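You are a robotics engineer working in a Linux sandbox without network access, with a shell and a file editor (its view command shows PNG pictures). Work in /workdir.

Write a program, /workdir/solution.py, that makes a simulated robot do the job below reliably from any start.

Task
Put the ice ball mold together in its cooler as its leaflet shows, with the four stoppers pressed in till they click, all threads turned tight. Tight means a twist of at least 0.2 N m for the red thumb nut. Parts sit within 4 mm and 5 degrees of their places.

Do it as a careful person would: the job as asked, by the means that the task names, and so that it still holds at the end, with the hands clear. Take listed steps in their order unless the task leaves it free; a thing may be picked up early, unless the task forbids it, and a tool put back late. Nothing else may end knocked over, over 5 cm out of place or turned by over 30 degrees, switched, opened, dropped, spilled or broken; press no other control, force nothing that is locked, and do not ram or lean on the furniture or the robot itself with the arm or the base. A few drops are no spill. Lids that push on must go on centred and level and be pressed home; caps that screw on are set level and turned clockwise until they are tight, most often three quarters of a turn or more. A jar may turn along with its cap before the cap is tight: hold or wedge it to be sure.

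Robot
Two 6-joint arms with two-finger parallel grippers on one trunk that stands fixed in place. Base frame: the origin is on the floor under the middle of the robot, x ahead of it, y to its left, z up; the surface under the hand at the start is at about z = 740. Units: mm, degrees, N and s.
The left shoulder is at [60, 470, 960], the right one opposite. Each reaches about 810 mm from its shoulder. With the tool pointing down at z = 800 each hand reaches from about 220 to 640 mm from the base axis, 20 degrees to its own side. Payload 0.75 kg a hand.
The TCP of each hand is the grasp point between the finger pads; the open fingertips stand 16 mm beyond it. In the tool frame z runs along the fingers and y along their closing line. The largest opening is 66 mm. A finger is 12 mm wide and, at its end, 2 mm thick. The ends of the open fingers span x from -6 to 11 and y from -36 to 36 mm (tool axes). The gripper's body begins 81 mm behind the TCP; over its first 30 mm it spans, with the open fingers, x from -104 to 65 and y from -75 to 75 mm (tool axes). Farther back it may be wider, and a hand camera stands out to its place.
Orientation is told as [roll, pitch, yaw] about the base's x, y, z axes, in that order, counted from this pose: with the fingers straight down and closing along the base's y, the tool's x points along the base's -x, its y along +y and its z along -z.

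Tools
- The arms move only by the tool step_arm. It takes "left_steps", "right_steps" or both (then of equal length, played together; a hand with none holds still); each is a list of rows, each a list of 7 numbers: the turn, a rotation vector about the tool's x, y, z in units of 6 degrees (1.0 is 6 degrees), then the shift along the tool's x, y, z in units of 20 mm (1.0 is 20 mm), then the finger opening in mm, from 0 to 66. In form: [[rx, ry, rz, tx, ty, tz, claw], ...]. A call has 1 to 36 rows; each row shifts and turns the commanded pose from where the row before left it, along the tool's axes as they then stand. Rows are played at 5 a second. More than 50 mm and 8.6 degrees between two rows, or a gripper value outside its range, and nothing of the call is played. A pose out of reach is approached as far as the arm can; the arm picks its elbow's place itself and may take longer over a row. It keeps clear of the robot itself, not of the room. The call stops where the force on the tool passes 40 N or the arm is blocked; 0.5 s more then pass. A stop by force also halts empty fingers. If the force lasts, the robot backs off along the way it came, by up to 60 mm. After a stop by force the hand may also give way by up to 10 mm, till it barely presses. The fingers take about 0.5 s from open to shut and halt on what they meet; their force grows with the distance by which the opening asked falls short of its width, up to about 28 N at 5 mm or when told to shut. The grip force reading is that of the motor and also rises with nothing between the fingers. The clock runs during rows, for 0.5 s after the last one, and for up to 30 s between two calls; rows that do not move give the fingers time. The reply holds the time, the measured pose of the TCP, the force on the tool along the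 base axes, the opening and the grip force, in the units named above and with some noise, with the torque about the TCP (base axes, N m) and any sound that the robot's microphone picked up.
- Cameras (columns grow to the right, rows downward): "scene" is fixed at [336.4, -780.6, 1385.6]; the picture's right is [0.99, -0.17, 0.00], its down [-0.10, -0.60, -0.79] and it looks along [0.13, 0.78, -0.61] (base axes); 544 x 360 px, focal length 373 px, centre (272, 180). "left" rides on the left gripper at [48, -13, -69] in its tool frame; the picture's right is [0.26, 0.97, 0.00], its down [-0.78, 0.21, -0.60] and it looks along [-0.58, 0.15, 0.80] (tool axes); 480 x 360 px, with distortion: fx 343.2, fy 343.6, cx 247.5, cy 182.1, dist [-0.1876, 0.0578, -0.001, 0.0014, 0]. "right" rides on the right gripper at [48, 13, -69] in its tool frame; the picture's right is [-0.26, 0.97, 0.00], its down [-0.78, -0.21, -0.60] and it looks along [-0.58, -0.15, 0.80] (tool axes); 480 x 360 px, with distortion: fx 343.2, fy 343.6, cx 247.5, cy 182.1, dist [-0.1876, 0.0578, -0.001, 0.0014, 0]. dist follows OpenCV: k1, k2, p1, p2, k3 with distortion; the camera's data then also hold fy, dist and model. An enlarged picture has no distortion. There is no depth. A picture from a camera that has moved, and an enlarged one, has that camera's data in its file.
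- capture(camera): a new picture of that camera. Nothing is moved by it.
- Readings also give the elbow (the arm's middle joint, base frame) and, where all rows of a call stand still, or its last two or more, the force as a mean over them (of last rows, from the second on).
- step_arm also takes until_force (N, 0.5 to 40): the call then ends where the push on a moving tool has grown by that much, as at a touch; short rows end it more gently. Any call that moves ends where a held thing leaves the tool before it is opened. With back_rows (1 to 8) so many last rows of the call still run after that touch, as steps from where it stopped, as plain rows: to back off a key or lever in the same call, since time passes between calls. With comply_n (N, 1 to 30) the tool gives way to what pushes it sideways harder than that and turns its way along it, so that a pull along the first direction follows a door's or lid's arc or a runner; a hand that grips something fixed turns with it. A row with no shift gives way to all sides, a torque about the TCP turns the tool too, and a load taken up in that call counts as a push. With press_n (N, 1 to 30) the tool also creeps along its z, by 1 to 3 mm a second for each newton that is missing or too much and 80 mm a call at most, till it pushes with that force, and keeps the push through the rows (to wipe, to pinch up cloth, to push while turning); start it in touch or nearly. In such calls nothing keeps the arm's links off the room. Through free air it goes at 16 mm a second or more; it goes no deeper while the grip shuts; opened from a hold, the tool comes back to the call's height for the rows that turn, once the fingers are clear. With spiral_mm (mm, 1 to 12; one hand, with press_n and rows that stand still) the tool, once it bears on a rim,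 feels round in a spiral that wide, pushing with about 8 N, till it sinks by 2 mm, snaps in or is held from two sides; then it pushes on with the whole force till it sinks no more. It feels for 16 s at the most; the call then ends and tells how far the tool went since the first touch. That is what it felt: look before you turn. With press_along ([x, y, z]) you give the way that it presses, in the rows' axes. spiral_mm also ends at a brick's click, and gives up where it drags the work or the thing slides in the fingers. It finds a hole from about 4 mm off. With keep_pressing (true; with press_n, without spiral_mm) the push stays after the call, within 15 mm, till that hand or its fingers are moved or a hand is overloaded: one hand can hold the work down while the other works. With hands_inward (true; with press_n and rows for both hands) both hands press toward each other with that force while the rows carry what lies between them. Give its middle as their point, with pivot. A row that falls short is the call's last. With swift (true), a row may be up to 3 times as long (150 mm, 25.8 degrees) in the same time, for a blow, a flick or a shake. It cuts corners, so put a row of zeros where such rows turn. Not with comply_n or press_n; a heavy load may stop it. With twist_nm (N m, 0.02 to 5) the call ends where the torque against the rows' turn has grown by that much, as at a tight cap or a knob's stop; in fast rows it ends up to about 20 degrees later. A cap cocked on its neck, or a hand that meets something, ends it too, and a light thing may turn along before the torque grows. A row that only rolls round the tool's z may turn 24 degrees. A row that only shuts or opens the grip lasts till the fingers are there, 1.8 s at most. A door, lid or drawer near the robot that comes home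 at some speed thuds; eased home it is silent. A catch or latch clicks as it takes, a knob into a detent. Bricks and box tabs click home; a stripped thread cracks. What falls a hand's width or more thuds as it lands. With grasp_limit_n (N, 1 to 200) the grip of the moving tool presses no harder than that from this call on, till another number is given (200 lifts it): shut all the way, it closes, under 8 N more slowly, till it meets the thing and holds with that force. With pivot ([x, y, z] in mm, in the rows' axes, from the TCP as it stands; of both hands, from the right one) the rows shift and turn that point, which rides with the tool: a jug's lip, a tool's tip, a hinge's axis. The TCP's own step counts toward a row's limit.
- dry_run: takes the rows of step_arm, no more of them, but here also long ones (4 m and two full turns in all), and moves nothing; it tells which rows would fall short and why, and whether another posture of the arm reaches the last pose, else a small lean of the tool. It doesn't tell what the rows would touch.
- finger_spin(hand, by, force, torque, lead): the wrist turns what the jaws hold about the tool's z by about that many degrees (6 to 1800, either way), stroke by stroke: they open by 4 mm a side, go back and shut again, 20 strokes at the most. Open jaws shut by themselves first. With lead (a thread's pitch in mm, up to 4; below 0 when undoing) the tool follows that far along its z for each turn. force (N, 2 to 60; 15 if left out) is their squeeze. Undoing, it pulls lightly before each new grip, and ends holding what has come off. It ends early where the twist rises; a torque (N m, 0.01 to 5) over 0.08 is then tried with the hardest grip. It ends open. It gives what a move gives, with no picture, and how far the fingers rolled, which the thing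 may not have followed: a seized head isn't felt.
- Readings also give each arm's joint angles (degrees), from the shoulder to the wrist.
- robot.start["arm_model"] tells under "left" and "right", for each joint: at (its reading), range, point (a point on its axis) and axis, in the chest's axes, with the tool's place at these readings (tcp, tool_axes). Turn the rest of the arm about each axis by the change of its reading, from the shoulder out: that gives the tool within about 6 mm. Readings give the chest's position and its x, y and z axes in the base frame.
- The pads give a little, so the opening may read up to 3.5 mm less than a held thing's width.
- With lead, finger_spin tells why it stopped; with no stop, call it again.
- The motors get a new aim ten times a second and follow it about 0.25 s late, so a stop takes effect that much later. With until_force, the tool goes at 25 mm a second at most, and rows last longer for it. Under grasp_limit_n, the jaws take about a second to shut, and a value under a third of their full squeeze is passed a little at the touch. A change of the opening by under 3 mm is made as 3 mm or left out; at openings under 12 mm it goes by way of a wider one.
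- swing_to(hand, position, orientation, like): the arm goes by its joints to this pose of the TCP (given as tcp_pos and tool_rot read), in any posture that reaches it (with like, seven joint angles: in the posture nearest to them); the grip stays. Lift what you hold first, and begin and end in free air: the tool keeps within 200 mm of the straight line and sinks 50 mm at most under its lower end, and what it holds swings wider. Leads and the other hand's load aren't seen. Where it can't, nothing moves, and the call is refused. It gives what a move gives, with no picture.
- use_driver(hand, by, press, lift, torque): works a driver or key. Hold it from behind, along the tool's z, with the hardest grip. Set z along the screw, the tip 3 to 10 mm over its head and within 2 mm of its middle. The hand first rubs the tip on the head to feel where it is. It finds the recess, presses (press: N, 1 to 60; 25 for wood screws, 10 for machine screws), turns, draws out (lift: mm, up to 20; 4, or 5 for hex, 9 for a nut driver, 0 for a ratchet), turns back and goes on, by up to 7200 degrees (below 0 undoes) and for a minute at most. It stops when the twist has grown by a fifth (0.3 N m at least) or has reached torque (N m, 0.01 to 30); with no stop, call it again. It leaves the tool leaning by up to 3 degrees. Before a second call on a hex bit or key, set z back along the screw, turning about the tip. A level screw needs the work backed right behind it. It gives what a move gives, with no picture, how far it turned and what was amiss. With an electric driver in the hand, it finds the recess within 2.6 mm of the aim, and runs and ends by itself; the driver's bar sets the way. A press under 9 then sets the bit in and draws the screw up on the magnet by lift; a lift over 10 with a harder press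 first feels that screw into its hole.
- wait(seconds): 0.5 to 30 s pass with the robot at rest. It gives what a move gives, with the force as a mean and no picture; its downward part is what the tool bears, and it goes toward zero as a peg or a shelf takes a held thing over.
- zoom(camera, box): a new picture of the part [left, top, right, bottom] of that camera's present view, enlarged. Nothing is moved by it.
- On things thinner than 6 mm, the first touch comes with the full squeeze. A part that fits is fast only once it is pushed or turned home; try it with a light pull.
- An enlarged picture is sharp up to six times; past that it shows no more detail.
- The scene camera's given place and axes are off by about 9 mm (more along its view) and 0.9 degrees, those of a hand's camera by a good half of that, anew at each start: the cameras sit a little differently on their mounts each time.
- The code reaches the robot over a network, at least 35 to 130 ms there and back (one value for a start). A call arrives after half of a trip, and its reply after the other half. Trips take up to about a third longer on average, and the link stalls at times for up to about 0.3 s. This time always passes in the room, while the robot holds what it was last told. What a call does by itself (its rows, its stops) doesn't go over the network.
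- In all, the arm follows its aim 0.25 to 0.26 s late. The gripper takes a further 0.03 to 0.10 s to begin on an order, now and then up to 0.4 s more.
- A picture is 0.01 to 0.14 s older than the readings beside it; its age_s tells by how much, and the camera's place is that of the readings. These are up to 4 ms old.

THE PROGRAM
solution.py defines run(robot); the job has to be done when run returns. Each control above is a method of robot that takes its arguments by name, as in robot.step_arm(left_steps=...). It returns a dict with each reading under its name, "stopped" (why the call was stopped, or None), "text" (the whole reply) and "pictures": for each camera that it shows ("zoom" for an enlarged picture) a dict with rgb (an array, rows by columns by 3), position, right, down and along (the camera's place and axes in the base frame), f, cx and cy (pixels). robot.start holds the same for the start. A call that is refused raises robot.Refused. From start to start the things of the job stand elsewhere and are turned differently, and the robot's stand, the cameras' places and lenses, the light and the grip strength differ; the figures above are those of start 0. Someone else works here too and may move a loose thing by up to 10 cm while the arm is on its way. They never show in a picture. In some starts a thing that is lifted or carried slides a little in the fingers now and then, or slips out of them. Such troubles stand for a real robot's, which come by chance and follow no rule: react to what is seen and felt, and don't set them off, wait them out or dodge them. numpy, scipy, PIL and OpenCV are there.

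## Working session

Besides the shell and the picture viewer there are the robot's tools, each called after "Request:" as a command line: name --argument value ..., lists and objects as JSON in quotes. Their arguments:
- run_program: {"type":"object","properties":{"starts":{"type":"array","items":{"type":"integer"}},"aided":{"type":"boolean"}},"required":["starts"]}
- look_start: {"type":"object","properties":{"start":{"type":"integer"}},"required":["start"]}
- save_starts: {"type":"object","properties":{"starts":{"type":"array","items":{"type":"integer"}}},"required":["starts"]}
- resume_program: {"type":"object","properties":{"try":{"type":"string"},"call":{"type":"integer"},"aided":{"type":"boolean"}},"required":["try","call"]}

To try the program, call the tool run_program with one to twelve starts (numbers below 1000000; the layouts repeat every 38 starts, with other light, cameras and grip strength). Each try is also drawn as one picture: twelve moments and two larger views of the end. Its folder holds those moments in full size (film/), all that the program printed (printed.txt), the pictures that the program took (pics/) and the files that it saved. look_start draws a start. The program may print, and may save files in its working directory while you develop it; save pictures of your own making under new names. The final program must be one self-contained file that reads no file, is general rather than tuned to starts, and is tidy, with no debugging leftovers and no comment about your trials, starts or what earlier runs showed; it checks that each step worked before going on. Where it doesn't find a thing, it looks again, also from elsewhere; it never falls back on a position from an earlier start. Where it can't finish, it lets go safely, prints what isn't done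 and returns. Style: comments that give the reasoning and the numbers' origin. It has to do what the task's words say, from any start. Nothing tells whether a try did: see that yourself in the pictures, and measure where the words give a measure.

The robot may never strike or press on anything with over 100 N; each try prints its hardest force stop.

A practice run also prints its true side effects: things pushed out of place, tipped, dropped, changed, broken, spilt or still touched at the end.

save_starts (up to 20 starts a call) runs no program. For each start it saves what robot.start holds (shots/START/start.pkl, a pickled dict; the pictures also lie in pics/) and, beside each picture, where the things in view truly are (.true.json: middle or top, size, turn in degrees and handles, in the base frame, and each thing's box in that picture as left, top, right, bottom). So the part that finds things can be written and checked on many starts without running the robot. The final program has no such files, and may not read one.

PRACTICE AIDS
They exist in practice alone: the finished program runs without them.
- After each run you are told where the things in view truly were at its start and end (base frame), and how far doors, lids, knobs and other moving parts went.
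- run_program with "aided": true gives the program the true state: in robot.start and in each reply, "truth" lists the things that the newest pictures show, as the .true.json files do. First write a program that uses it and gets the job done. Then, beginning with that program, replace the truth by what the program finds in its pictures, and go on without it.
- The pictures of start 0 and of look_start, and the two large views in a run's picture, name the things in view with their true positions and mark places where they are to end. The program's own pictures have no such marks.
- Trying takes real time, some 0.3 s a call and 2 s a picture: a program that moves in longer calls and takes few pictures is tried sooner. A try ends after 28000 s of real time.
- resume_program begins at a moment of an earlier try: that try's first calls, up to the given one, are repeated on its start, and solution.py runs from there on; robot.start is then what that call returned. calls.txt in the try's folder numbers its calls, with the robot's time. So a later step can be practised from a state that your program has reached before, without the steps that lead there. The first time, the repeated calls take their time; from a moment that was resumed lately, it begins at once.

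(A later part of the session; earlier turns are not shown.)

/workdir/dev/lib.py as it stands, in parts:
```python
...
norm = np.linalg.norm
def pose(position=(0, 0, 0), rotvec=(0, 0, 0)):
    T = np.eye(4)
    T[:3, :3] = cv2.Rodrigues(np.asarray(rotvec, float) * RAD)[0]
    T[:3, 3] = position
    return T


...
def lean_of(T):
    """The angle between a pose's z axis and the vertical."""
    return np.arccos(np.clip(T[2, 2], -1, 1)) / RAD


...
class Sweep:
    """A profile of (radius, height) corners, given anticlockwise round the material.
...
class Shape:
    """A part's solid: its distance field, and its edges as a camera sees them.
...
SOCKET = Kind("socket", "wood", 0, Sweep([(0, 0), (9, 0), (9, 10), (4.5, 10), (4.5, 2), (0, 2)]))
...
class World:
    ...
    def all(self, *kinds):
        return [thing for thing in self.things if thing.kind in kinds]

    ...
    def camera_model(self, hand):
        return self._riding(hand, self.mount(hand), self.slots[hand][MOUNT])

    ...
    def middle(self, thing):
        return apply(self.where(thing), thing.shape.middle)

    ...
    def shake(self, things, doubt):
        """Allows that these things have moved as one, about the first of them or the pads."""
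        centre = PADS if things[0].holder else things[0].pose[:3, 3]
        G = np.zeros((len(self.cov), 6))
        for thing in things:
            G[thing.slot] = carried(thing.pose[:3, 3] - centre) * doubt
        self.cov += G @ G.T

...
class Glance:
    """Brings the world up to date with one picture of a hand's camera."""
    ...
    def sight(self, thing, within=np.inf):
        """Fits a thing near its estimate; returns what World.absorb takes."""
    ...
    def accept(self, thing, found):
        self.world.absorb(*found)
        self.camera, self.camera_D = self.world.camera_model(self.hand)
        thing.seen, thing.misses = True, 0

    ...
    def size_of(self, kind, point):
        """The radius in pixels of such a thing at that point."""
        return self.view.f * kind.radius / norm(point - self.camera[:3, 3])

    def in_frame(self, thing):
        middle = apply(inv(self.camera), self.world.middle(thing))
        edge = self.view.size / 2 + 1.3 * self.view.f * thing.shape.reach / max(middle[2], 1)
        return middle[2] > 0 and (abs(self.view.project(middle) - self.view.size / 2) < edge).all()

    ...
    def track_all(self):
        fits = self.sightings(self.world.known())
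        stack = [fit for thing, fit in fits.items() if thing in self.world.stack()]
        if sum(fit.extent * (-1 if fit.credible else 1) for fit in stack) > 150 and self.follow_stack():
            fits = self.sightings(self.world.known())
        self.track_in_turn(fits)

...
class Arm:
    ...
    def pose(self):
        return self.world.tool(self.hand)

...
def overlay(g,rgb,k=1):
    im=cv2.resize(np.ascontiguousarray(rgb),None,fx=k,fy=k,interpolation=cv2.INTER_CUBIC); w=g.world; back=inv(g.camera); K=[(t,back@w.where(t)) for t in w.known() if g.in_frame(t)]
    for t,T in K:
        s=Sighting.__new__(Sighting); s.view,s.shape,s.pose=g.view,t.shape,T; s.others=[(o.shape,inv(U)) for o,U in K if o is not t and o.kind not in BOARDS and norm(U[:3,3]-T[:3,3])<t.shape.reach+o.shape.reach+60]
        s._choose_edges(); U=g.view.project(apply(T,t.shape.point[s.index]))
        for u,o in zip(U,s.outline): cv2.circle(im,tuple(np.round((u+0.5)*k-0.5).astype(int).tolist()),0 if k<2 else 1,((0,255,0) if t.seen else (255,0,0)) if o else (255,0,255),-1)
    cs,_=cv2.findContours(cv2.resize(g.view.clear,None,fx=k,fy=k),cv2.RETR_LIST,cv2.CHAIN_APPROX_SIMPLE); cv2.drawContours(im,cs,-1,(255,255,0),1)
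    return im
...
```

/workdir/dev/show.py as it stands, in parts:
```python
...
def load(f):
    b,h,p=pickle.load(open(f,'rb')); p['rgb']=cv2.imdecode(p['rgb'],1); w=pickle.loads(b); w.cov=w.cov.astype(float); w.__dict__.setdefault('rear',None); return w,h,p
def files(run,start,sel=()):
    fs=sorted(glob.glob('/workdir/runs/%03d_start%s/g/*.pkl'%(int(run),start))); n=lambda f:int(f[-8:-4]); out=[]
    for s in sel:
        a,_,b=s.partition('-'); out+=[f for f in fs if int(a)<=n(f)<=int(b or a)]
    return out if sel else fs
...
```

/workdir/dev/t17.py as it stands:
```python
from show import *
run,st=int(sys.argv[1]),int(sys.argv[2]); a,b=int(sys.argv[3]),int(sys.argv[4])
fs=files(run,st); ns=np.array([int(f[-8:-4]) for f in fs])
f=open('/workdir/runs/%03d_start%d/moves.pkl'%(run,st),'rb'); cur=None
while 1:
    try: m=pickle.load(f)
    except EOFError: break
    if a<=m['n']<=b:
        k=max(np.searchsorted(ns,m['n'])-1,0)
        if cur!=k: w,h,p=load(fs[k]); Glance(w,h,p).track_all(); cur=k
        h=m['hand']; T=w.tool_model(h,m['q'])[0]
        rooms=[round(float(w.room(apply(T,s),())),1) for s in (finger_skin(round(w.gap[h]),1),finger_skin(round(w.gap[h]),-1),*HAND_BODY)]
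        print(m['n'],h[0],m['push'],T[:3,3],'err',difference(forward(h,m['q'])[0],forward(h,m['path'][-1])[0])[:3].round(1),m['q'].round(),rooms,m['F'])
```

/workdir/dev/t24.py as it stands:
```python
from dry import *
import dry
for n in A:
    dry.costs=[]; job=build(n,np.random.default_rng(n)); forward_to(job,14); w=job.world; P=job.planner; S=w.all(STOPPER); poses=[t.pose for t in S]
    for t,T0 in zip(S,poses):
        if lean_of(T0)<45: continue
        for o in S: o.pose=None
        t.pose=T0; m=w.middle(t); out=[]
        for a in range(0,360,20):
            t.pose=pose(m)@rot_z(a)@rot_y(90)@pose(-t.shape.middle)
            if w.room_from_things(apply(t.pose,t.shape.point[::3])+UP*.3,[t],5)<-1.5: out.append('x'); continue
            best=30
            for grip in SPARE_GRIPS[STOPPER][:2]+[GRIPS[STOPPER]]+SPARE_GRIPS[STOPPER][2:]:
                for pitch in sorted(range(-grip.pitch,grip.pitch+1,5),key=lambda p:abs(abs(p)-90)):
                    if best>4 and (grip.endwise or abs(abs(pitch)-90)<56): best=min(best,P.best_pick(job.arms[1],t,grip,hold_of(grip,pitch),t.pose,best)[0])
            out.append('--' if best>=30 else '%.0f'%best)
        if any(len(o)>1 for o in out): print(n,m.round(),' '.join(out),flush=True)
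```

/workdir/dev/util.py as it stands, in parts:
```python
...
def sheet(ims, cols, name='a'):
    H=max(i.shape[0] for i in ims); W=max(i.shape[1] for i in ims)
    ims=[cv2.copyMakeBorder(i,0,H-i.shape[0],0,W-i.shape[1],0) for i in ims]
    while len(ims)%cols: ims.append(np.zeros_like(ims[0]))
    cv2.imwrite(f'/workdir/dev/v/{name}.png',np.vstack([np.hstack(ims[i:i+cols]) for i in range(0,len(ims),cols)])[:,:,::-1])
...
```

```bash
cd /workdir/dev && export OMP_NUM_THREADS=1; cat util.py | head -20; cat > multi.py <<'E'
# multi.py RUN:START:CALLS ... : as show.py, over several starts
from show import *
opt=dict(a.split('=') for a in sys.argv if '=' in a); ims=[]; k=float(opt.get('k',1))
for a in [a for a in sys.argv[1:] if '=' not in a]:
    r,s,c=a.split(':')
    for f in files(r,s,c.split(',')):
        w,h,p=load(f); g=Glance(w,h,p); g.track_all()
        im=cv2.resize(p['rgb'],None,fx=k,fy=k) if opt.get('raw') else overlay(g,p['rgb'],k); cv2.putText(im,s+':'+f[-8:-4]+h[0],(3,14),0,.5,(255,255,0)); ims.append(im)
sheet(ims,int(opt.get('c',min(len(ims),4 if k<=1 else 2))))
E
python multi.py 35:165:116-118 35:167:147-149 35:175:119-121 35:155:72-76 35:167:95-99 c=4
```

```text
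import cv2, numpy as np
def sheet(ims, cols, name='a'):
    H=max(i.shape[0] for i in ims); W=max(i.shape[1] for i in ims)
    ims=[cv2.copyMakeBorder(i,0,H-i.shape[0],0,W-i.shape[1],0) for i in ims]
    while len(ims)%cols: ims.append(np.zeros_like(ims[0]))
    cv2.imwrite(f'/workdir/dev/v/{name}.png',np.vstack([np.hstack(ims[i:i+cols]) for i in range(0,len(ims),cols)])[:,:,::-1])
def plot(series,size=(400,400),title='',lines=True):
    im=np.full((size[1],size[0],3),255,np.uint8); P=np.vstack([np.column_stack(s) for s in series]); lo,hi=P.min(0),P.max(0)
    for s,c in zip(series,[(255,0,0),(0,0,255),(0,150,0),(200,0,200),(0,0,0),(255,140,0)]*9):
        p=((np.column_stack(s)-lo)/(hi-lo+1e-9)*(np.array(size)-40)+20); p[:,1]=size[1]-p[:,1]; p=p.astype(np.int32)
        if lines: cv2.polylines(im,[p],False,(190,190,190),1)
        for u in p: cv2.circle(im,tuple(map(int,u)),2,c,-1)
    cv2.putText(im,'%s x %.2f..%.2f y %.2f..%.2f'%(title,lo[0],hi[0],lo[1],hi[1]),(3,12),0,0.4,(0,0,0)); return im
```

View /workdir/dev/v/a.png

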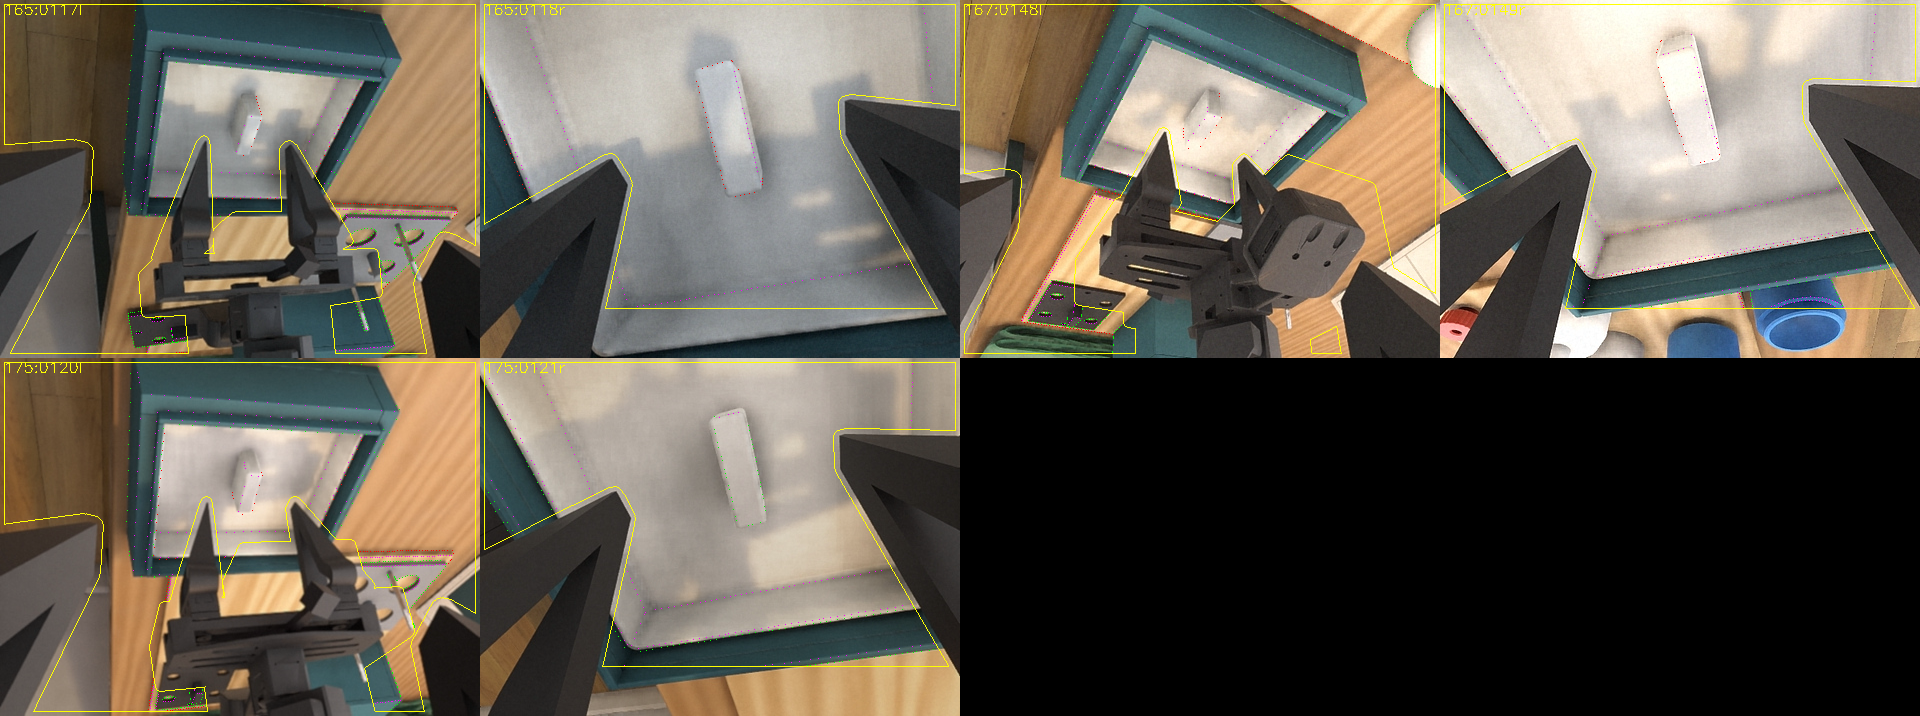

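```bash
cd /workdir/dev && export OMP_NUM_THREADS=1; python t17.py 35 171 930 946 | cut -c1-220; awk '$1>=940 && $1<=975' ../runs/035_start171/log.txt | grep -vE "stops so far|try |miss " | cut -c1-170; python multi.py 35:171:930-952 c=4
```

```text
931 l 0.0 [528.06 302.39 835.95] err [-3.4  2.1 -1.3] [-22.  37.  79.   5.  63. -70.] [19.8, 19.8, 19.8, 19.8, 19.8, 19.8] [-7.8, 2.5, -2.8]
933 l 0.0 [529.28 301.44 793.72] err [-2.7  1.2 -0.8] [-22.  41.  79.   6.  58. -71.] [19.8, 19.8, 19.8, 19.8, 19.8, 19.8] [-4.8, 2.3, 3.0]
935 l 0.0 [528.26 301.94 788.22] err [-1.5  0.8 -2.2] [-22.  41.  81.   6.  56. -71.] [14.8, 8.2, 19.8, 19.8, 19.8, 19.8] [3.7, -1.0, 2.8]
936 l 0.0 [528.46 300.78 790.07] err [-1.4 -0.3 -0.5] [-22.  41.  80.   5.  57. -70.] [15.7, 10.3, 19.8, 19.8, 19.8, 19.8] [-10.5, 3.5, 1.0]
937 l 0.0 [530.84 300.04 775.73] err [ 0.9 -1.4  6.2] [-22.  43.  80.   5.  54. -70.] [5.0, 1.8, 19.8, 19.8, 19.8, 19.8] [-7.4, 3.3, 11.1]
938 l 0.0 [531.   300.1  775.66] err [ 1.  -1.4  6.2] [-22.  43.  80.   5.  54. -71.] [4.8, 2.0, 19.8, 19.8, 19.8, 19.8] [-8.2, 2.7, 14.4]
939 l 0.0 [531.32 299.94 775.47] err [ 1.3 -1.5  6. ] [-22.  43.  80.   5.  54. -71.] [4.5, 1.8, 19.8, 19.8, 19.8, 19.8] [-11.5, 3.6, 19.3]
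942 l 0.0 [531.92 301.95 802.4 ] err [-1.6  0.2 -4.4] [-22.  40.  80.   6.  58. -71.] [19.8, 19.8, 19.8, 19.8, 19.8, 19.8] [2.2, -1.3, -7.3]
944 l 0.0 [533.98 303.32 804.64] err [ 0.9  0.2 -0.2] [-22.  40.  79.   6.  58. -71.] [19.8, 19.8, 19.8, 19.8, 19.8, 19.8] [5.9, -2.5, -0.4]
946 l 0.0 [525.36 297.9  834.12] err [-2.2 -0.1 -3.5] [-22.  37.  78.   4.  64. 110.] [19.8, 19.8, 19.8, 19.8, 19.8, 19.8] [0.9, -1.2, -3.5]
 940 1357   [step_arm] {'stopped': 'stopped in row 1 (left hand): the force on the tool passed its limit at 45 N (the readings are from after the stop); the commanded pos
 940 1357 SETBACK the left arm stopped: stopped in row 1 (left hand): the force on the tool passed its limit at 45 N (the readings are from after the stop); the commanded
 943 1362 plan stopper left 9.4 [519.03 306.37 756.48] 90 lean 1 5 to [390.   186.59 756.  ] 90
 953 1378    took stopper gap 21.2 [-0.57 -0.48 -0.92 -0.09  0.21  0.17]
 955 1380    load stopper True gap 21.2 [-0.98 -0.04  0.28  0.   -0.12  0.04]
 957 1383    load stopper True gap 21.2 [-0.06 -0.01  0.08  0.04  0.03 -0.  ]
 963 1390 plan stopper left 6.5 [389.54 187.44 755.92] 90 lean 40 50 to [295.68  56.13 848.08] 0
 972 1403    took stopper gap 14.0 [ 0.66  0.65 -0.39 -0.2  -0.14 -0.11]
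 974 1405    load stopper True gap 14.0 [ 0.14 -0.05 -0.19  0.09 -0.09 -0.04]
```

View /workdir/dev/v/a.png

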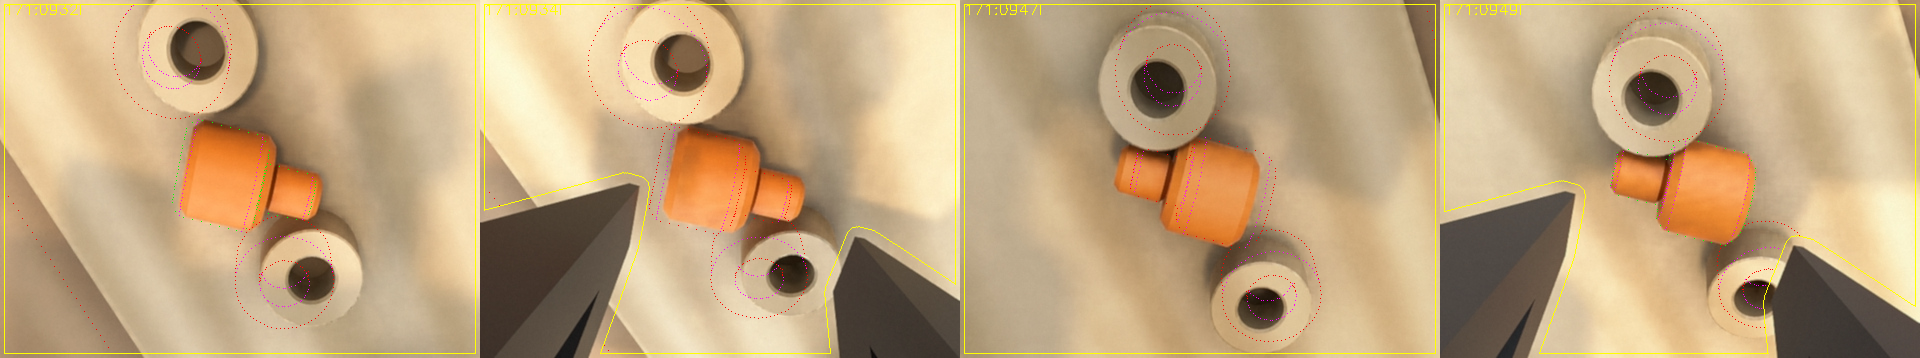

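```bash
cd /workdir/dev && export OMP_NUM_THREADS=1; for s in 159 164 167; do echo == $s; awk '/checkpoint.*setting a hood/{p=1} /cpu /{p=0} p' ../runs/035_start$s/log.txt | grep -vE "stops so far|try |miss |down [2-7][0-9].[0-9] 0 " | cut -c1-100 | grep -vE "press (6|12|18|24|30) "; done
```

```text
== 159
1040 1532 == checkpoint 1040 26 setting a hood in its place
1040 1532 plan hood right 0.6 [ 536.73 -359.71  748.29] 0 lean 15 15 to [341.88  16.57 789.29] 0
1049 1550    took hood gap 30.8 [ 0.35 -0.31  0.25  0.08 -0.    0.05]
1051 1552    load hood False gap 30.8 [0. 0. 0. 0. 0. 0.]
1053 1561    load hood False gap 30.8 [0. 0. 0. 0. 0. 0.]
1054 1561      left sees True 7 / 18
1055 1561      right sees False 0 / 18
1058 1564      left sees True 7 / 18
1059 1564      right sees False 0 / 18
1060 1565    above [-0.22  0.21 -0.44  0.12  0.01  0.01]
1067 1576    down 13.8 0 [-1.3  -0.66  0.36  0.07 -0.05 -0.02]
1068 1578    down 3.0 0 [-0.35  1.08  4.71  0.5  -0.34  0.01]
1069 1579    down 3.0 3 [-0.34  0.98  4.76  0.47 -0.3   0.  ]
1070 1580    down 3.0 6 [-0.07  1.25  4.66  0.43 -0.29 -0.  ]
1073 1584      left sees True 7 / 18
1074 1584      right sees False 0 / 18
1075 1586    above [-0.39  0.04 -1.73  0.08 -0.13 -0.07]
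1082 1597    down 13.8 0 [-1.65  0.17  0.22  0.56 -0.16 -0.06]
1083 1598    down 3.0 0 [ 0.58  3.39  4.72  1.04 -0.49  0.01]
1084 1600    down 3.0 3 [ 0.58  3.39  4.72  1.04 -0.49  0.01]
1085 1601    down 3.0 6 [ 0.66  3.16  4.54  0.98 -0.54  0.04]
1089 1606      left sees True 7 / 18
1090 1606      right sees False 0 / 18
1095 1610    above [ 0.09  0.12 -1.2  -0.05  0.03 -0.07]
1098 1614    down 67.7 3 [ 0.69  1.13  0.31  0.06 -0.12  0.  ]
1100 1617    down 56.9 3 [ 0.2   0.97  0.25 -0.01  0.03 -0.05]
1102 1620    down 46.1 3 [-0.46  1.05 -0.21  0.03  0.11 -0.06]
1104 1623    down 35.4 3 [-0.17  1.02 -0.46 -0.05  0.12 -0.02]
1106 1626    down 24.6 3 [-1.21  0.14 -1.77 -0.01  0.18  0.02]
1107 1627    down 13.8 0 [ 1.58  2.4   3.95  0.16 -0.17  0.04]
1108 1628    down 13.8 3 [ 1.05  1.59 -0.23  0.04 -0.09  0.04]
1109 1630    down 3.0 0 [ 2.71  2.88  5.41  0.4  -0.31 -0.05]
1110 1632    down 3.0 3 [ 2.54  3.56  3.33  0.43 -0.41  0.21]
1111 1633    down 3.0 6 [ 2.16  3.14  2.79  0.22 -0.51  0.37]
1115 1638      left sees True 1 / 18
1116 1638      right sees True 0 / 18
1116 1638    rests False [0.35 0.27 0.32]
1116 1638 == checkpoint 1116 27 pressing a hood home
1119 1646      right sees True 2 / 19
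1120 1646      left sees True 1 / 19
1120 1646    height hood [0.27 0.33 0.58]
1128 1656    press 36 [0.19 0.17 0.83] [-3.9, 6.2, 31.6]
1131 1659      right sees True 2 / 19
1132 1659      left sees True 1 / 19
1132 1659    height hood [ 0.13 -0.04  0.72]
== 164
 978 1382 == checkpoint 978 26 setting a hood in its place
 978 1382 plan hood right 2.9 [ 565.27 -308.23  748.01] 0 lean 35 35 to [391.07  87.48 789.31] 0
 987 1400    took hood gap 30.7 [-0.25  0.34 -2.01  0.03  0.16  0.27]
 989 1402    load hood False gap 30.7 [0. 0. 0. 0. 0. 0.]
 991 1410    load hood False gap 30.7 [0. 0. 0. 0. 0. 0.]
 992 1410      left sees True 7 / 18
 993 1410      right sees False 0 / 18
 998 1414      left sees True 7 / 18
 999 1414      right sees True 0 / 18
1004 1418    above [ 0.05 -0.38 -0.57 -0.06 -0.03  0.02]
1010 1426    down 35.4 3 [-1.19 -1.81 -6.54 -0.72  0.34  0.22]
1012 1429    down 13.8 0 [ 1.41  0.32  0.28 -0.12 -0.13 -0.08]
1013 1431    down 3.0 0 [ 2.42  3.21  5.28  0.52 -0.26 -0.28]
1014 1432    down 3.0 3 [ 2.59  3.88  5.2   0.68 -0.25 -0.21]
1015 1433    down 3.0 6 [ 3.05  4.34  5.23  0.83 -0.3  -0.2 ]
1019 1438      left sees True 7 / 18
1020 1438      right sees True 0 / 18
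1024 1441    above [-0.73 -0.6  -1.06 -0.24  0.04  0.05]
1031 1452    down 13.8 0 [-1.79 -1.21 -1.93 -0.17  0.16 -0.03]
1032 1453    down 3.0 0 [-0.49 -1.34  1.   -0.06  0.01 -0.09]
1033 1454    down 3.0 3 [-0.52 -1.47  0.61 -0.09  0.04 -0.09]
1034 1455    down 3.0 6 [-0.52 -1.47  0.61 -0.09  0.04 -0.09]
1038 1461      left sees True 1 / 18
1039 1461      right sees True 0 / 18
1039 1461    rests False [1.18 3.49 0.09]
1039 1461 == checkpoint 1039 27 pressing a hood home
1044 1471      right sees True 2 / 19
1045 1471      left sees True 1 / 19
1045 1471    height hood [1.1  3.46 0.23]
1052 1479    press 36 [-0.35  0.56 -2.14] [4.9, -6.1, 35.7]
1055 1482      right sees True 2 / 19
1056 1482      left sees True 1 / 19
1056 1482    height hood [1.05 0.15 0.18]
== 167
1068 1528 == checkpoint 1068 26 setting a hood in its place
1068 1528 plan hood right 0.3 [ 576.38 -470.85  748.13] 0 lean 10 10 to [381.93 -48.19 789.2 ] 0
1077 1545    took hood gap 30.8 [ 0.23  0.02 -0.28 -0.07 -0.14  0.11]
1079 1547    load hood False gap 30.8 [0. 0. 0. 0. 0. 0.]
1081 1555    load hood False gap 30.8 [0. 0. 0. 0. 0. 0.]
1082 1555      left sees True 9 / 18
1083 1555      right sees False 0 / 18
1087 1559      left sees True 8 / 18
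1088 1559      right sees False 0 / 18
1092 1562    above [-0.9  -0.45 -0.04 -0.07  0.12 -0.06]
1096 1568    down 56.9 3 [-1.42 -1.76 -2.56 -0.39  0.27  0.02]
1098 1571    down 46.1 3 [-0.52 -0.59 -1.58 -0.07  0.02  0.04]
1101 1575    down 24.6 3 [-0.95 -0.43 -2.07 -0.12  0.16  0.02]
1102 1576    down 13.8 0 [-0.06  0.48  1.93  0.06  0.01 -0.02]
1103 1577    down 13.8 3 [-0.14  0.66 -0.12  0.1  -0.02 -0.02]
1104 1579    down 3.0 0 [ 0.56  3.31  4.26  0.46 -0.34  0.19]
1105 1580    down 3.0 3 [ 0.64  3.53  3.52  0.55 -0.4   0.19]
1106 1581    down 3.0 6 [ 0.62  3.52  3.44  0.54 -0.39  0.19]
1110 1586      left sees True 8 / 18
1111 1586      right sees False 0 / 18
1115 1590    above [ 0.28 -0.01  0.74 -0.05  0.17 -0.06]
1118 1594    down 67.7 3 [ 0.42 -0.16 -1.74 -0.09  0.09  0.18]
1120 1596    down 56.9 3 [-0.25 -1.54 -2.06 -0.33  0.3  -0.39]
1122 1599    down 46.1 3 [ 0.49 -0.14 -1.42 -0.04  0.11 -0.3 ]
1124 1602    down 35.4 3 [ 0.38  0.29 -0.07  0.11  0.01  0.01]
1126 1604    down 24.6 3 [ 1.28  0.6  -0.54 -0.01 -0.03 -0.03]
1127 1606    down 13.8 0 [ 1.26  1.16  4.76  0.25 -0.15 -0.12]
1128 1607    down 13.8 3 [ 1.16  0.07 -0.68 -0.01 -0.07 -0.12]
1129 1609    down 3.0 0 [ 1.39  3.23  4.74  0.56 -0.4   0.19]
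1130 1610    down 3.0 3 [ 1.18  3.11  4.45  0.47 -0.48  0.38]
1131 1611    down 3.0 6 [ 1.27  3.23  4.33  0.5  -0.5   0.38]
1135 1616      left sees True 8 / 18
1136 1616      right sees False 0 / 18
1141 1620    above [-0.97  0.48  0.93  0.16  0.13  0.01]
1143 1622    down 78.5 3 [-0.28 -0.68 -0.82 -0.1   0.12  0.02]
1145 1625    down 67.7 3 [-0.94 -0.7  -0.46 -0.1   0.24 -0.08]
1147 1628    down 56.9 3 [-1.39 -1.76 -3.4  -0.37  0.37  0.18]
1149 1630    down 46.1 3 [-0.9  -1.14 -0.76 -0.13  0.16  0.17]
1152 1635    down 24.6 3 [ 0.32 -1.33 -1.54 -0.31  0.06  0.19]
1153 1636    down 13.8 0 [ 0.87 -1.24  2.46 -0.17 -0.08  0.12]
1154 1638    down 13.8 3 [-0.04 -1.36 -1.33 -0.28  0.14  0.08]
1155 1639    down 3.0 0 [ 1.01 -0.38  2.6  -0.12 -0.01  0.01]
1156 1640    down 3.0 3 [ 0.84 -0.46  0.64 -0.09 -0.02 -0.03]
1157 1641    down 3.0 6 [ 0.84 -0.46  0.64 -0.09 -0.02 -0.03]
1161 1646      left sees True 1 / 18
1162 1646      right sees True 0 / 18
1162 1646    rests False [0.68 3.63 0.16]
1162 1646 == checkpoint 1162 27 pressing a hood home
1164 1648      left sees True 2 / 19
1165 1648    follow 100 100 [0. 0. 0. 0. 0. 0.]
1165 1648      right sees False 0 / 19
1165 1648    height hood [0.75 3.48 0.07]
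1175 1660    press 36 [ 0.62 -0.81 -3.32] [6.8, 8.5, 38.0]
1178 1663      left sees True 2 / 19
1179 1663      right sees True 1 / 19
1179 1663    height hood [1.15 0.46 0.11]
```

```bash
cd /workdir/dev && export OMP_NUM_THREADS=1; cat > t25.py <<'E'
# socket fits in recorded pictures
from show import *
for s in sys.argv[2:]:
    R={k:[] for k in range(4)}
    for f in files(sys.argv[1],s):
        w,h,p=load(f)
        if w.rear is None or h!='left': continue
        cam=w.camera_model(h)[0]
        if norm(cam[:3,3]-w.all(SOCKET)[1].pose[:3,3])>260: continue
        g=Glance(w,h,p); done=False
        for k,t in enumerate(w.all(SOCKET)):
            if g.in_frame(t) and g.size_of(SOCKET,w.middle(t))>13:
                if not done: g.track_all(); done=True
                w.shake([t],(3,3,.5,0,0,0)); fit=g.sight(t)[0]
                if fit.share>.35: R[k].append((int(f[-8:-4]),fit.credible,round(fit.support,2),(g.camera[:3,:3]@fit.step[:3]).round(1)))
    print(s)
    for k in R:
        ok=[r[3] for r in R[k] if r[1]]
        print('  ',k,len(ok),'/',len(R[k]),np.median([r[2] for r in R[k]]) if R[k] else '',(np.median(ok,0),np.std(ok,0),ok[0],ok[-1]) if ok else '')
E
python t25.py 35 171 155 164 178 2>&1 | tail -30
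```

```text
171
   0 8 / 9 0.75 (array([-3.9,  0.7,  3.4]), array([0.92, 1.79, 1.16]), array([-4.2,  3.9,  4.8]), array([-3. ,  2.9,  2.7]))
   1 7 / 7 0.71 (array([-3.3,  1.7,  2.6]), array([0.71, 0.93, 1.35]), array([-1.8,  0.4,  4.3]), array([-4.1,  1.4,  4.4]))
   2 10 / 10 0.75 (array([-3.2 ,  0.  ,  3.65]), array([1.45, 1.29, 1.76]), array([-3.3, -0.3,  4.5]), array([-2.6, -0.1,  3.2]))
   3 14 / 16 0.74 (array([-3.05,  1.1 ,  3.7 ]), array([1.44, 0.57, 1.33]), array([-3.7,  0.9,  5.7]), array([-1.9,  1.3,  3.5]))
155
   0 4 / 4 0.875 (array([-2.65,  1.15,  5.6 ]), array([0.47, 1.61, 1.16]), array([-2.6, -0.8,  5.5]), array([-2.7,  2.4,  3. ]))
   1 11 / 11 0.81 (array([-2.2,  2.9,  3.5]), array([0.9 , 1.21, 1.14]), array([-2.5,  0.5,  5.1]), array([-0.7,  0.9,  2.9]))
   2 14 / 14 0.69 (array([-2.65,  2.45,  2.6 ]), array([1.3 , 1.11, 2.81]), array([-2.9,  1.1,  5.8]), array([-0.7,  1.7,  1.6]))
   3 4 / 8 0.605 (array([-2.45,  2.5 ,  3.1 ]), array([1.06, 0.96, 1.14]), array([-2.7,  0.5,  4.4]), array([-0.6,  3. ,  2.4]))
164
   0 15 / 15 0.77 (array([-0.6, -0.2,  3.3]), array([0.95, 1.08, 1.47]), array([-0.8,  0.6,  5.6]), array([1. , 0.1, 2.4]))
   1 14 / 15 0.73 (array([-0.55,  0.2 ,  3.5 ]), array([0.79, 1.35, 0.82]), array([-0.5, -2.7,  3.3]), array([0.6, 1.5, 3.1]))
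   2 15 / 15 0.77 (array([-0.7, -0.3,  4.1]), array([1.38, 1.72, 1.08]), array([-0.3,  0.4,  5.1]), array([ 1.4, -0.7,  1.9]))
   3 9 / 9 0.78 (array([-1.3,  0. ,  3.3]), array([1.48, 0.89, 1.28]), array([-2.3, -1.4,  5.9]), array([ 1.4, -0.4,  2.1]))
178
   0 11 / 12 0.765 (array([-0.9,  1.3,  2. ]), array([2.37, 2.48, 2.86]), array([-0.9,  2.4,  7.7]), array([-4.2,  1.3,  3.1]))
   1 5 / 10 0.78 (array([-3.5,  0.2,  1. ]), array([2.73, 3.08, 1.38]), array([ 1.7,  7.7, -1.2]), array([-6.7,  3.7,  1.7]))
   2 5 / 11 0.71 (array([-2.6,  2.5,  1.7]), array([2.1 , 1.76, 1.13]), array([0.1, 5.4, 3.4]), array([-6.1,  2.5,  0.7]))
   3 14 / 16 0.835 (array([-3.4 ,  1.15,  2.3 ]), array([1.84, 1.95, 2.04]), array([-0.1,  2.8,  5.2]), array([-3.5,  2.1,  1.3]))
```

```bash
cd /workdir/dev && export OMP_NUM_THREADS=1; cat > t26.py <<'E'
# socket shape: support for several radii and heights with z held by the filter
from show import *
import lib
G=[]
for s in sys.argv[2:]:
    n=0
    for f in files(sys.argv[1],s):
        w,h,p=load(f)
        if w.rear is None or h!='left' or int(f[-8:-4])<300: continue
        cam=w.camera_model(h)[0]
        if norm(cam[:3,3]-w.all(SOCKET)[1].pose[:3,3])>260: continue
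        g=Glance(w,h,p); ts=[t for t in w.all(SOCKET) if g.in_frame(t) and g.size_of(SOCKET,w.middle(t))>30]
        if ts:
            g.track_all()
            for t in ts:
                w.shake([t],(3,3,.5,0,0,0))
                if g.sight(t)[0].share>.7: G.append((g,t,p))
print(len(G))
for r,h,b in product((9,9.3,9.6),(9,10,11,12),(4.2,4.5)):
    sh=Shape(Sweep([(0, 0), (r, 0), (r, h), (b, h), (b, 2), (0, 2)])); R=[]
    for g,t,p in G:
        t.shape=sh; fit=g.sight(t)[0]; T=g.camera@fit.pose
        R.append((fit.support,fit.match.mean(),T[2,3]-748,lean_of(T)))
    print(r,h,b,np.median(R,0))
ims=[]
for g,t,p in G[::max(len(G)//8,1)][:8]:
    t.shape=SOCKET.shape; g.accept(t,g.sight(t)); ims.append(overlay(g,p['rgb']))
sheet(ims,4)
E
python t26.py 35 171 155 164 2>&1 | tail -30
```

```text
29
9 9 4.2 [0.74 0.78 4.65 1.07]
9 9 4.5 [0.71 0.67 4.3  1.08]
9 10 4.2 [0.79 0.8  3.34 0.83]
9 10 4.5 [0.78 0.69 3.16 1.01]
9 11 4.2 [0.79 0.8  1.98 0.61]
9 11 4.5 [0.77 0.7  1.81 0.71]
9 12 4.2 [0.77 0.81 0.78 0.58]
9 12 4.5 [0.76 0.71 0.7  0.71]
9.3 9 4.2 [0.75 0.78 1.66 1.18]
9.3 9 4.5 [0.73 0.72 1.02 1.34]
9.3 10 4.2 [0.79 0.8  0.37 0.79]
9.3 10 4.5 [ 0.77  0.74 -0.35  1.06]
9.3 11 4.2 [ 0.79  0.81 -1.    0.55]
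9.3 11 4.5 [ 0.77  0.75 -1.54  0.8 ]
9.3 12 4.2 [ 0.78  0.82 -1.94  0.63]
9.3 12 4.5 [ 0.77  0.76 -2.74  0.65]
9.6 9 4.2 [ 0.73  0.76 -1.16  1.33]
9.6 9 4.5 [ 0.73  0.77 -2.16  1.28]
9.6 10 4.2 [ 0.78  0.78 -2.41  0.89]
9.6 10 4.5 [ 0.78  0.78 -3.53  1.02]
9.6 11 4.2 [ 0.78  0.79 -3.73  0.5 ]
9.6 11 4.5 [ 0.78  0.8  -4.55  0.87]
9.6 12 4.2 [ 0.77  0.8  -4.92  0.71]
9.6 12 4.5 [ 0.78  0.8  -6.08  0.63]
```

View /workdir/dev/v/a.png

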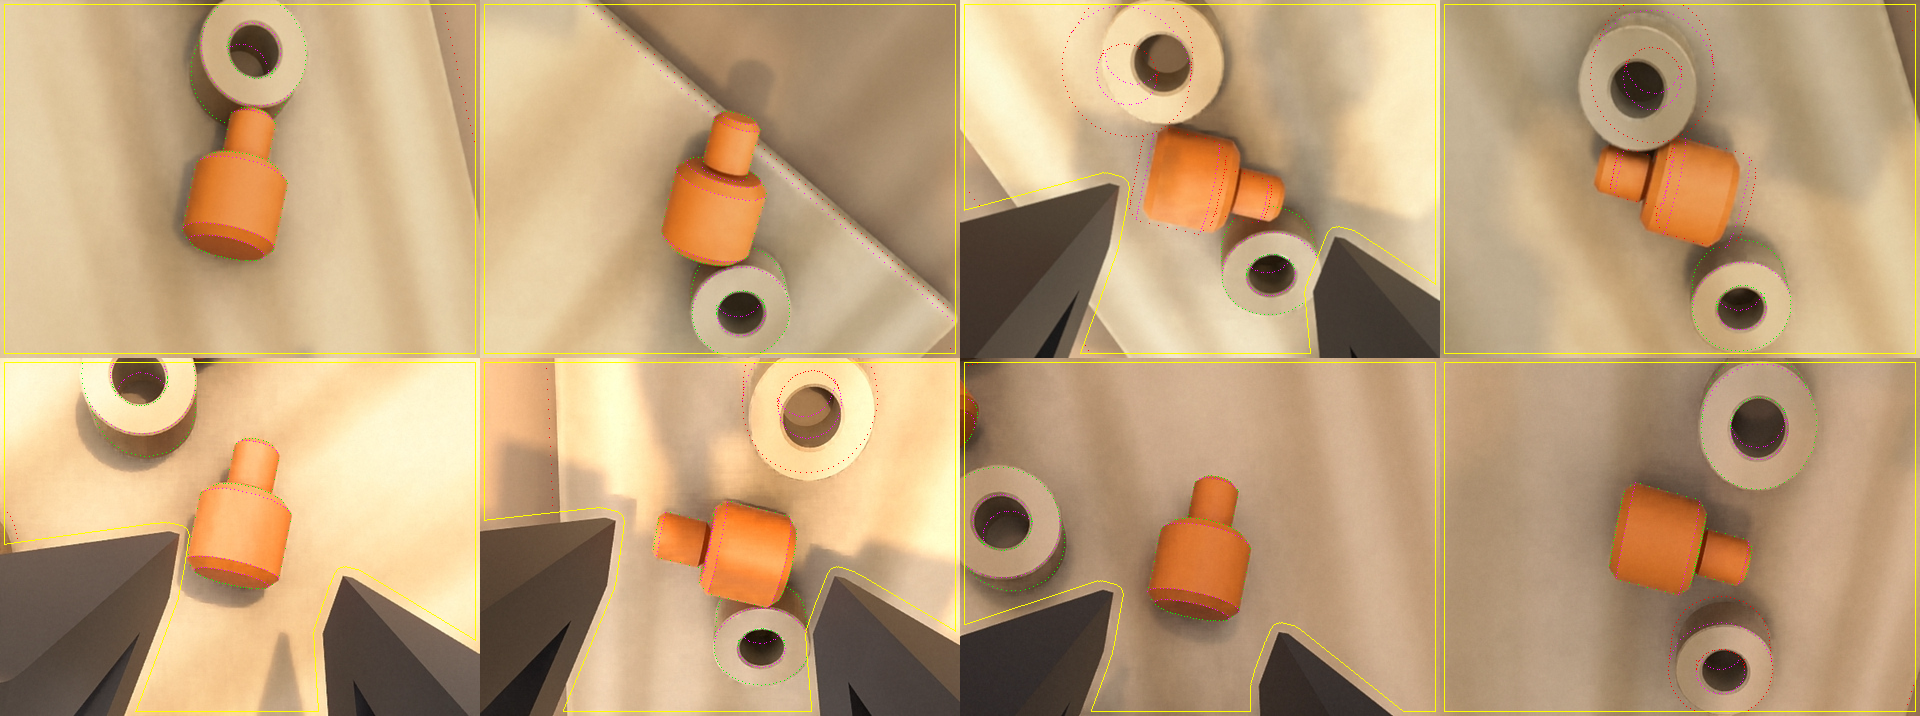

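```bash
cd /workdir/dev && cp -r src src_035 && cat ed.py && grep -n "load_grip\|\.entry\|Seat(" src/*.py dry.py t24.py | cut -c1-170; sed -n 1,200p dry.py | cut -c1-220
```

```text
def sub(f,a,b):
    p='/workdir/dev/'+f; s=open(p).read(); assert s.count(a)==1,(s.count(a),a); open(p,'w').write(s.replace(a,b))
def span(f,a,b,new):
    p='/workdir/dev/'+f; s=open(p).read(); i=s.index(a); j=s.index(b,i+1) if b else len(s); open(p,'w').write(s[:i]+new+s[j:])
src/60_arm.py:48:        self.other = self.load = self.load_grip = None
src/80_plan.py:144:            best = self.transfer(thing, GRIPS[seat.kind], goals, seat.entry, best)
src/80_plan.py:205:        return self.best_put(arm, thing, arm.load_grip, inv(thing.pose), goals, 10, 60)[1]
src/85_handle.py:63:        arm.load, arm.load_grip = thing, grip
src/85_handle.py:117:        arm.travel(arm.pulled_in(target(seat.entry + 22)))
src/85_handle.py:122:            arm.glide(target(seat.entry + 4))
src/85_handle.py:123:            arm.settle(target(seat.entry + 4), 1.2, thing.pose[:3, 3])
src/85_handle.py:126:            arm.settle(target(seat.entry + 3), seat.play, thing.pose[:3, 3])
src/85_handle.py:127:            say('   above', difference(world.where(thing), target(seat.entry + 3) @ thing.pose))
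src/85_handle.py:136:        first = seat.entry - 3.5
src/85_handle.py:176:        arm.grip(arm.load_grip.opening if thing else max(arm.opening, min(arm.gap + 10, WIDE_OPEN)))
src/90_job.py:16:        self.entry, self.play, self.drop, self.stop = entry, play, drop, stop
src/90_job.py:42:    base = Seat(COOLER, None, None, 0, 0)
src/90_job.py:44:    pan = Seat(PAN, base, (0, 0, 10), 46, 0.7, 12)
src/90_job.py:45:    carrier = Seat(CARRIER, base, (0, 0, 40), 16, 0.7, 6)
src/90_job.py:46:    cups = [Seat(CUP, carrier, (sx * MOLD_AT[0], sy * MOLD_AT[1], 1), 5, 0.5, 2.8)
src/90_job.py:48:    domes = [Seat(DOME, cup, (0, 0, 29), 7, 0.5, 3.3) for cup in cups]
src/90_job.py:49:    plate = Seat(PLATE, carrier, (0, 0, 61), 21, 0.5, 5)
src/90_job.py:50:    nuts = [Seat(NUT, carrier, (s * ROD_AT[0], 0, 66.4), 15.6, 0.4, 3, stop=9) for s in (1, -1)]
src/90_job.py:51:    stoppers = [Seat(STOPPER, dome, (0, 0, 36), 9, 0.4, 2.5, stop=4) for dome in domes]
src/90_job.py:52:    hood = Seat(HOOD, base, (0, 0, 48), 82, 0.7, 3, stop=3)
# dry.py LAYOUTS [seed=] [v=1] [mess=1]: the whole job with perfect arms and eyes, to try the planner
import sys,glob,json; import lib; from lib import *
opt=dict(a.split('=') for a in sys.argv if '=' in a); A=[int(a) for a in sys.argv[1:] if '=' not in a] or range(38)
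class R:
    Refused=KeyError
    def __init__(s,n): s.start=pickle.load(open(f'/workdir/shots/{n}/start.pkl','rb'))
notes=[]
def play(s,path,rest=0,push=0,**o):
    for q in path:
        s.world.joints[s.hand]=q; T=s.pose
        if (q<JOINT_LOW).any() or (q>JOINT_HIGH).any() or q[4]<8: notes.append('%s:JOINT%s'%(STEP,q.round()))
        if s.stretch(T)>601: notes.append('%s:FAR'%STEP)
        if s.load: 
            r=s.world.room(s.skin(T,[s.gap],False),(s.load,))
            if r<-.5: notes.append('%s:touch%.0f'%(STEP,r)); _say('TOUCH',r,[f.name for f in traceback.extract_stack()][-5:],T[:3,3],q,s.skin(T,[s.gap],False).min(0),s.skin(T,[s.gap],False).max(0),[t for t in s.world.kno
    if s.opening>0: s.world.gap[s.hand]=s.opening
Arm.play=play; Arm.roll=lambda s,a:None; Arm._fix_aim=lambda s,q:setattr(s,'aim_known',True); Arm.twist=.4
def grip(s,o,f=200): s.opening=float(o); s.world.gap[s.hand]=o or WIDTH
Arm.grip=grip
def look(s,at=None,width=None):
    for t in s.world.things: t.seen=True
Arm.look=look
_take=Handler.take
def take(s,plan):
    global WIDTH; WIDTH=plan.grip.width-plan.grip.give*.8; costs.append('%s%s%.0f'%(plan.thing.kind.name.split()[-1][:3],'^' if plan.goal[2,3]<775 and plan.thing.kind is not PAN else '',plan.cost)+('R' if plan.arm.hand==
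Handler.take=take
def height_of(s,arm,seat):
    seat.thing.pose=raised(seat.thing.pose,-seat.miss(seat.thing)[1]*.7); return seat.miss(seat.thing)[1]
Fastener.height_of=height_of
def find(s,kinds,near):
    for t in s.world.things: t.misses=0
Survey.find=find
_say=lib.say
def say(*a):
    if a[0]=='SETBACK': notes.append('%s:%s'%(STEP,a[1]))
    if 'cooler at' in a[0]: costs.append('@%d,%d(%+d)'%(*a[1][:2],a[1][0]-85-a[-1]))
    if a[0] in('plan','SETBACK'): _say(*a)
lib.say=say
def build(n,rng):
    job=Job(R(n)); w=job.world; T={}
    for f in glob.glob(f'/workdir/shots/{n}/pics/*.true.json'):
        for t in json.load(open(f))['things']: T[(t['name'],tuple(t['centre']))]=t
    K={'mold cooler':COOLER,'water pan':PAN,'mold carrier':CARRIER,'blue mold cup':CUP,'white mold dome':DOME,'clamp plate':PLATE,'cooler hood':HOOD,'orange stopper':STOPPER,'red thumb nut':NUT}
    for (nm,c),t in T.items():
        if nm in K:
            k=K[nm]; th=next(x for x in w.all(k) if x.pose is None); tilt=t['tilt']
            w.put(th,pose(c)@rot_z(t['yaw'] if tilt<45 else rng.uniform(0,360))@rot_y(tilt)@pose(-k.shape.middle),np.ones(6)*.5)
            if tilt==0 and k is not STOPPER: th.pose[2,3]=t['foot_top_z'][0]
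    P=np.array([t.pose[:3,3] for t in w.all(CUP,DOME)]); best=(-1,)
    G=np.array([(x,y,0) for x in(-80,0) for y in(-100.5,-33.5,33.5,100.5)])
    for p,g,yaw in product(P,G,np.arange(-6,6.1,.5)):
        B=pose((*p[:2],740))@rot_z(yaw)@pose(-g); d=norm(apply(B,G)[:,None,:2]-P[:,:2],axis=2); sc=np.exp(-d[:4,:4].min(0)/3).sum()+np.exp(-d[4:,4:].min(0)/3).sum()+.01*np.exp(-d.min(0)/30).sum(); best=max(best,(sc,B),ke
    B=best[1]; w.put(w.all(SMALL_BOARD)[0],B@rot_z(90),np.zeros(6))
    for s,at in zip(w.all(SOCKET),SOCKETS_AT): w.put(s,B@pose((*at,8)),np.zeros(6))
    w.front=min((243,293,343),key=lambda e:abs(e+205-B[0,3])); yo=min(range(-100,151,50),key=lambda y:abs(289+y-B[1,3]))
    w.put(w.all(LARGE_BOARD)[0],pose((w.front+212,yo-268,740))@rot_z(90),np.zeros(6))
    for th,at in zip(w.all(NUT),((80,-62,8),(80,-105,8))):
        if th.pose is None: w.put(th,B@pose(at),np.ones(6)*.5)
    for th in w.all(STOPPER):
        if th.pose is None: w.put(th,B@pose((80,-15,10)),np.ones(6)*.5)
    o=np.vstack([apply(t.pose,t.shape.point) for t in w.known() if t.kind not in SMALL_PARTS]); (_,w.right_end,_),(w.rear,w.left_end,_)=o.min(0)-15,o.max(0)+15
    for th in w.all(STOPPER):
        if lean_of(th.pose)>45:
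            m=w.middle(th); U0=th.pose; tr=[pose(m)@rot_z(a)@pose(-m)@U0 for a in rng.uniform(0,360,40)]
            th.pose=max(tr,key=lambda U:min(w.room_from_things(apply(U,th.shape.point[::3])+UP*.3,[th],5),0))
    if opt.get('mess'):
        for th in rng.choice(w.all(*PARTS[1:]),int(opt['mess']),replace=False):
            for k in range(60):
                a=rng.uniform(0,6.3); p=th.pose[:3,3]+rng.uniform(30,100)*np.array([np.cos(a),np.sin(a),0]); p[2]=w.ground(p); tilt,h=th.kind.rests[0]
                U=pose(p+UP*h)@rot_z(rng.uniform(0,360) if tilt else heading(th.pose[:,0])+rng.uniform(-30,30))@rot_y(tilt); pts=apply(U,th.shape.point[::5])
                if pts[:,0].min()>w.front+5 and w.room(pts+UP*4,[th])>3 and all(w.ground(q)==p[2] for q in pts[::20]) and not any(w.covers(x,p) for x in w.all(*PARTS) if x is not th): th.pose=U; costs.append('[%s %d,%d]'
    job.seats=leaflet(w.all(COOLER)[0]); return job
def forward_to(job,k):
    w=job.world; way=job.planner.way_between(w.all(*BOARDS))[1]; c=w.all(COOLER)[0]; c.pose=job.workplace=nearest_twin(COOLER,way[-1],rot_z(90))
    for s in job.seats[1:k]:
        t=next(t for t in w.all(s.kind) if not t.seated); t.pose=s.pose(); job.book(s,t)
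    for a in job.arms: a.world.joints[a.hand]=inverse(a.hand,tool_pose((330, 480 * SIDE[a.hand], TABLE + 280), 0))
if __name__=='__main__':
  for n in A:
    costs=[]; notes.clear(); job=build(n,np.random.default_rng(n+100*int(opt.get('seed',0)))); t0=time.time(); slow=0; STEP=0
    for a in job.arms: a.world.joints[a.hand]=inverse(a.hand,tool_pose((330, 480 * SIDE[a.hand], TABLE + 280), 0))
    try:
        if opt.get('st'): forward_to(job,14)
        for STEP,(name,action,subject) in enumerate(job.steps()):
          if not opt.get('st') or 'setting a stopper' in name: t1=time.time(); job.attempt(action,subject,3); slow=max(slow,time.time()-t1)
    except Setback as e: notes.append('FAILED')
    print(n,' '.join(c for c in costs if c[-1] not in '012' or c[-2].isdigit() or '^' in c),'|',' '.join(dict.fromkeys(notes))[:400],'| %.0f %.0fs'%(slow,time.time()-t0),flush=True)
```

```bash
cd /workdir/dev && export OMP_NUM_THREADS=1; awk '$1>=157 && $1<=215' ../runs/035_start177/log.txt | grep -E "try |locate|SETBACK|plan" | cut -c1-170; python multi.py 35:177:158-186 raw=1 c=4
```

```text
 157  287 SETBACK the water pan doesn't go into its place
 168  310 plan water pan left 1.2 [390.51 106.65 744.15] 3 lean 3 0 to [385.87 106.88 749.93] 0
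 171  320 SETBACK the water pan isn't where it was
 178  335 plan water pan left 0.8 [389.31 105.72 747.02] 2 lean 2 0 to [386.16 106.52 749.94] 0
 181  345 SETBACK the water pan isn't where it was
 184  354 plan water pan left 0.7 [389.2  105.6  747.53] 1 lean 1 0 to [386.24 106.3  749.96] 0
 187  362 SETBACK the water pan isn't where it was
 194  377 plan water pan left 0.7 [389.11 105.7  747.77] 1 lean 1 0 to [386.27 106.32 749.95] 0
 202  393 SETBACK the left arm stopped: stopped in row 6 (left hand): the force on the tool passed its limit at 46 N (the readings are from after the stop); the commanded
 205  399 plan water pan left 0.7 [382.94 103.66 747.5 ] 1 lean 1 0 to [386.3  106.35 749.97] 0
 209  408 SETBACK the water pan isn't where it was
```

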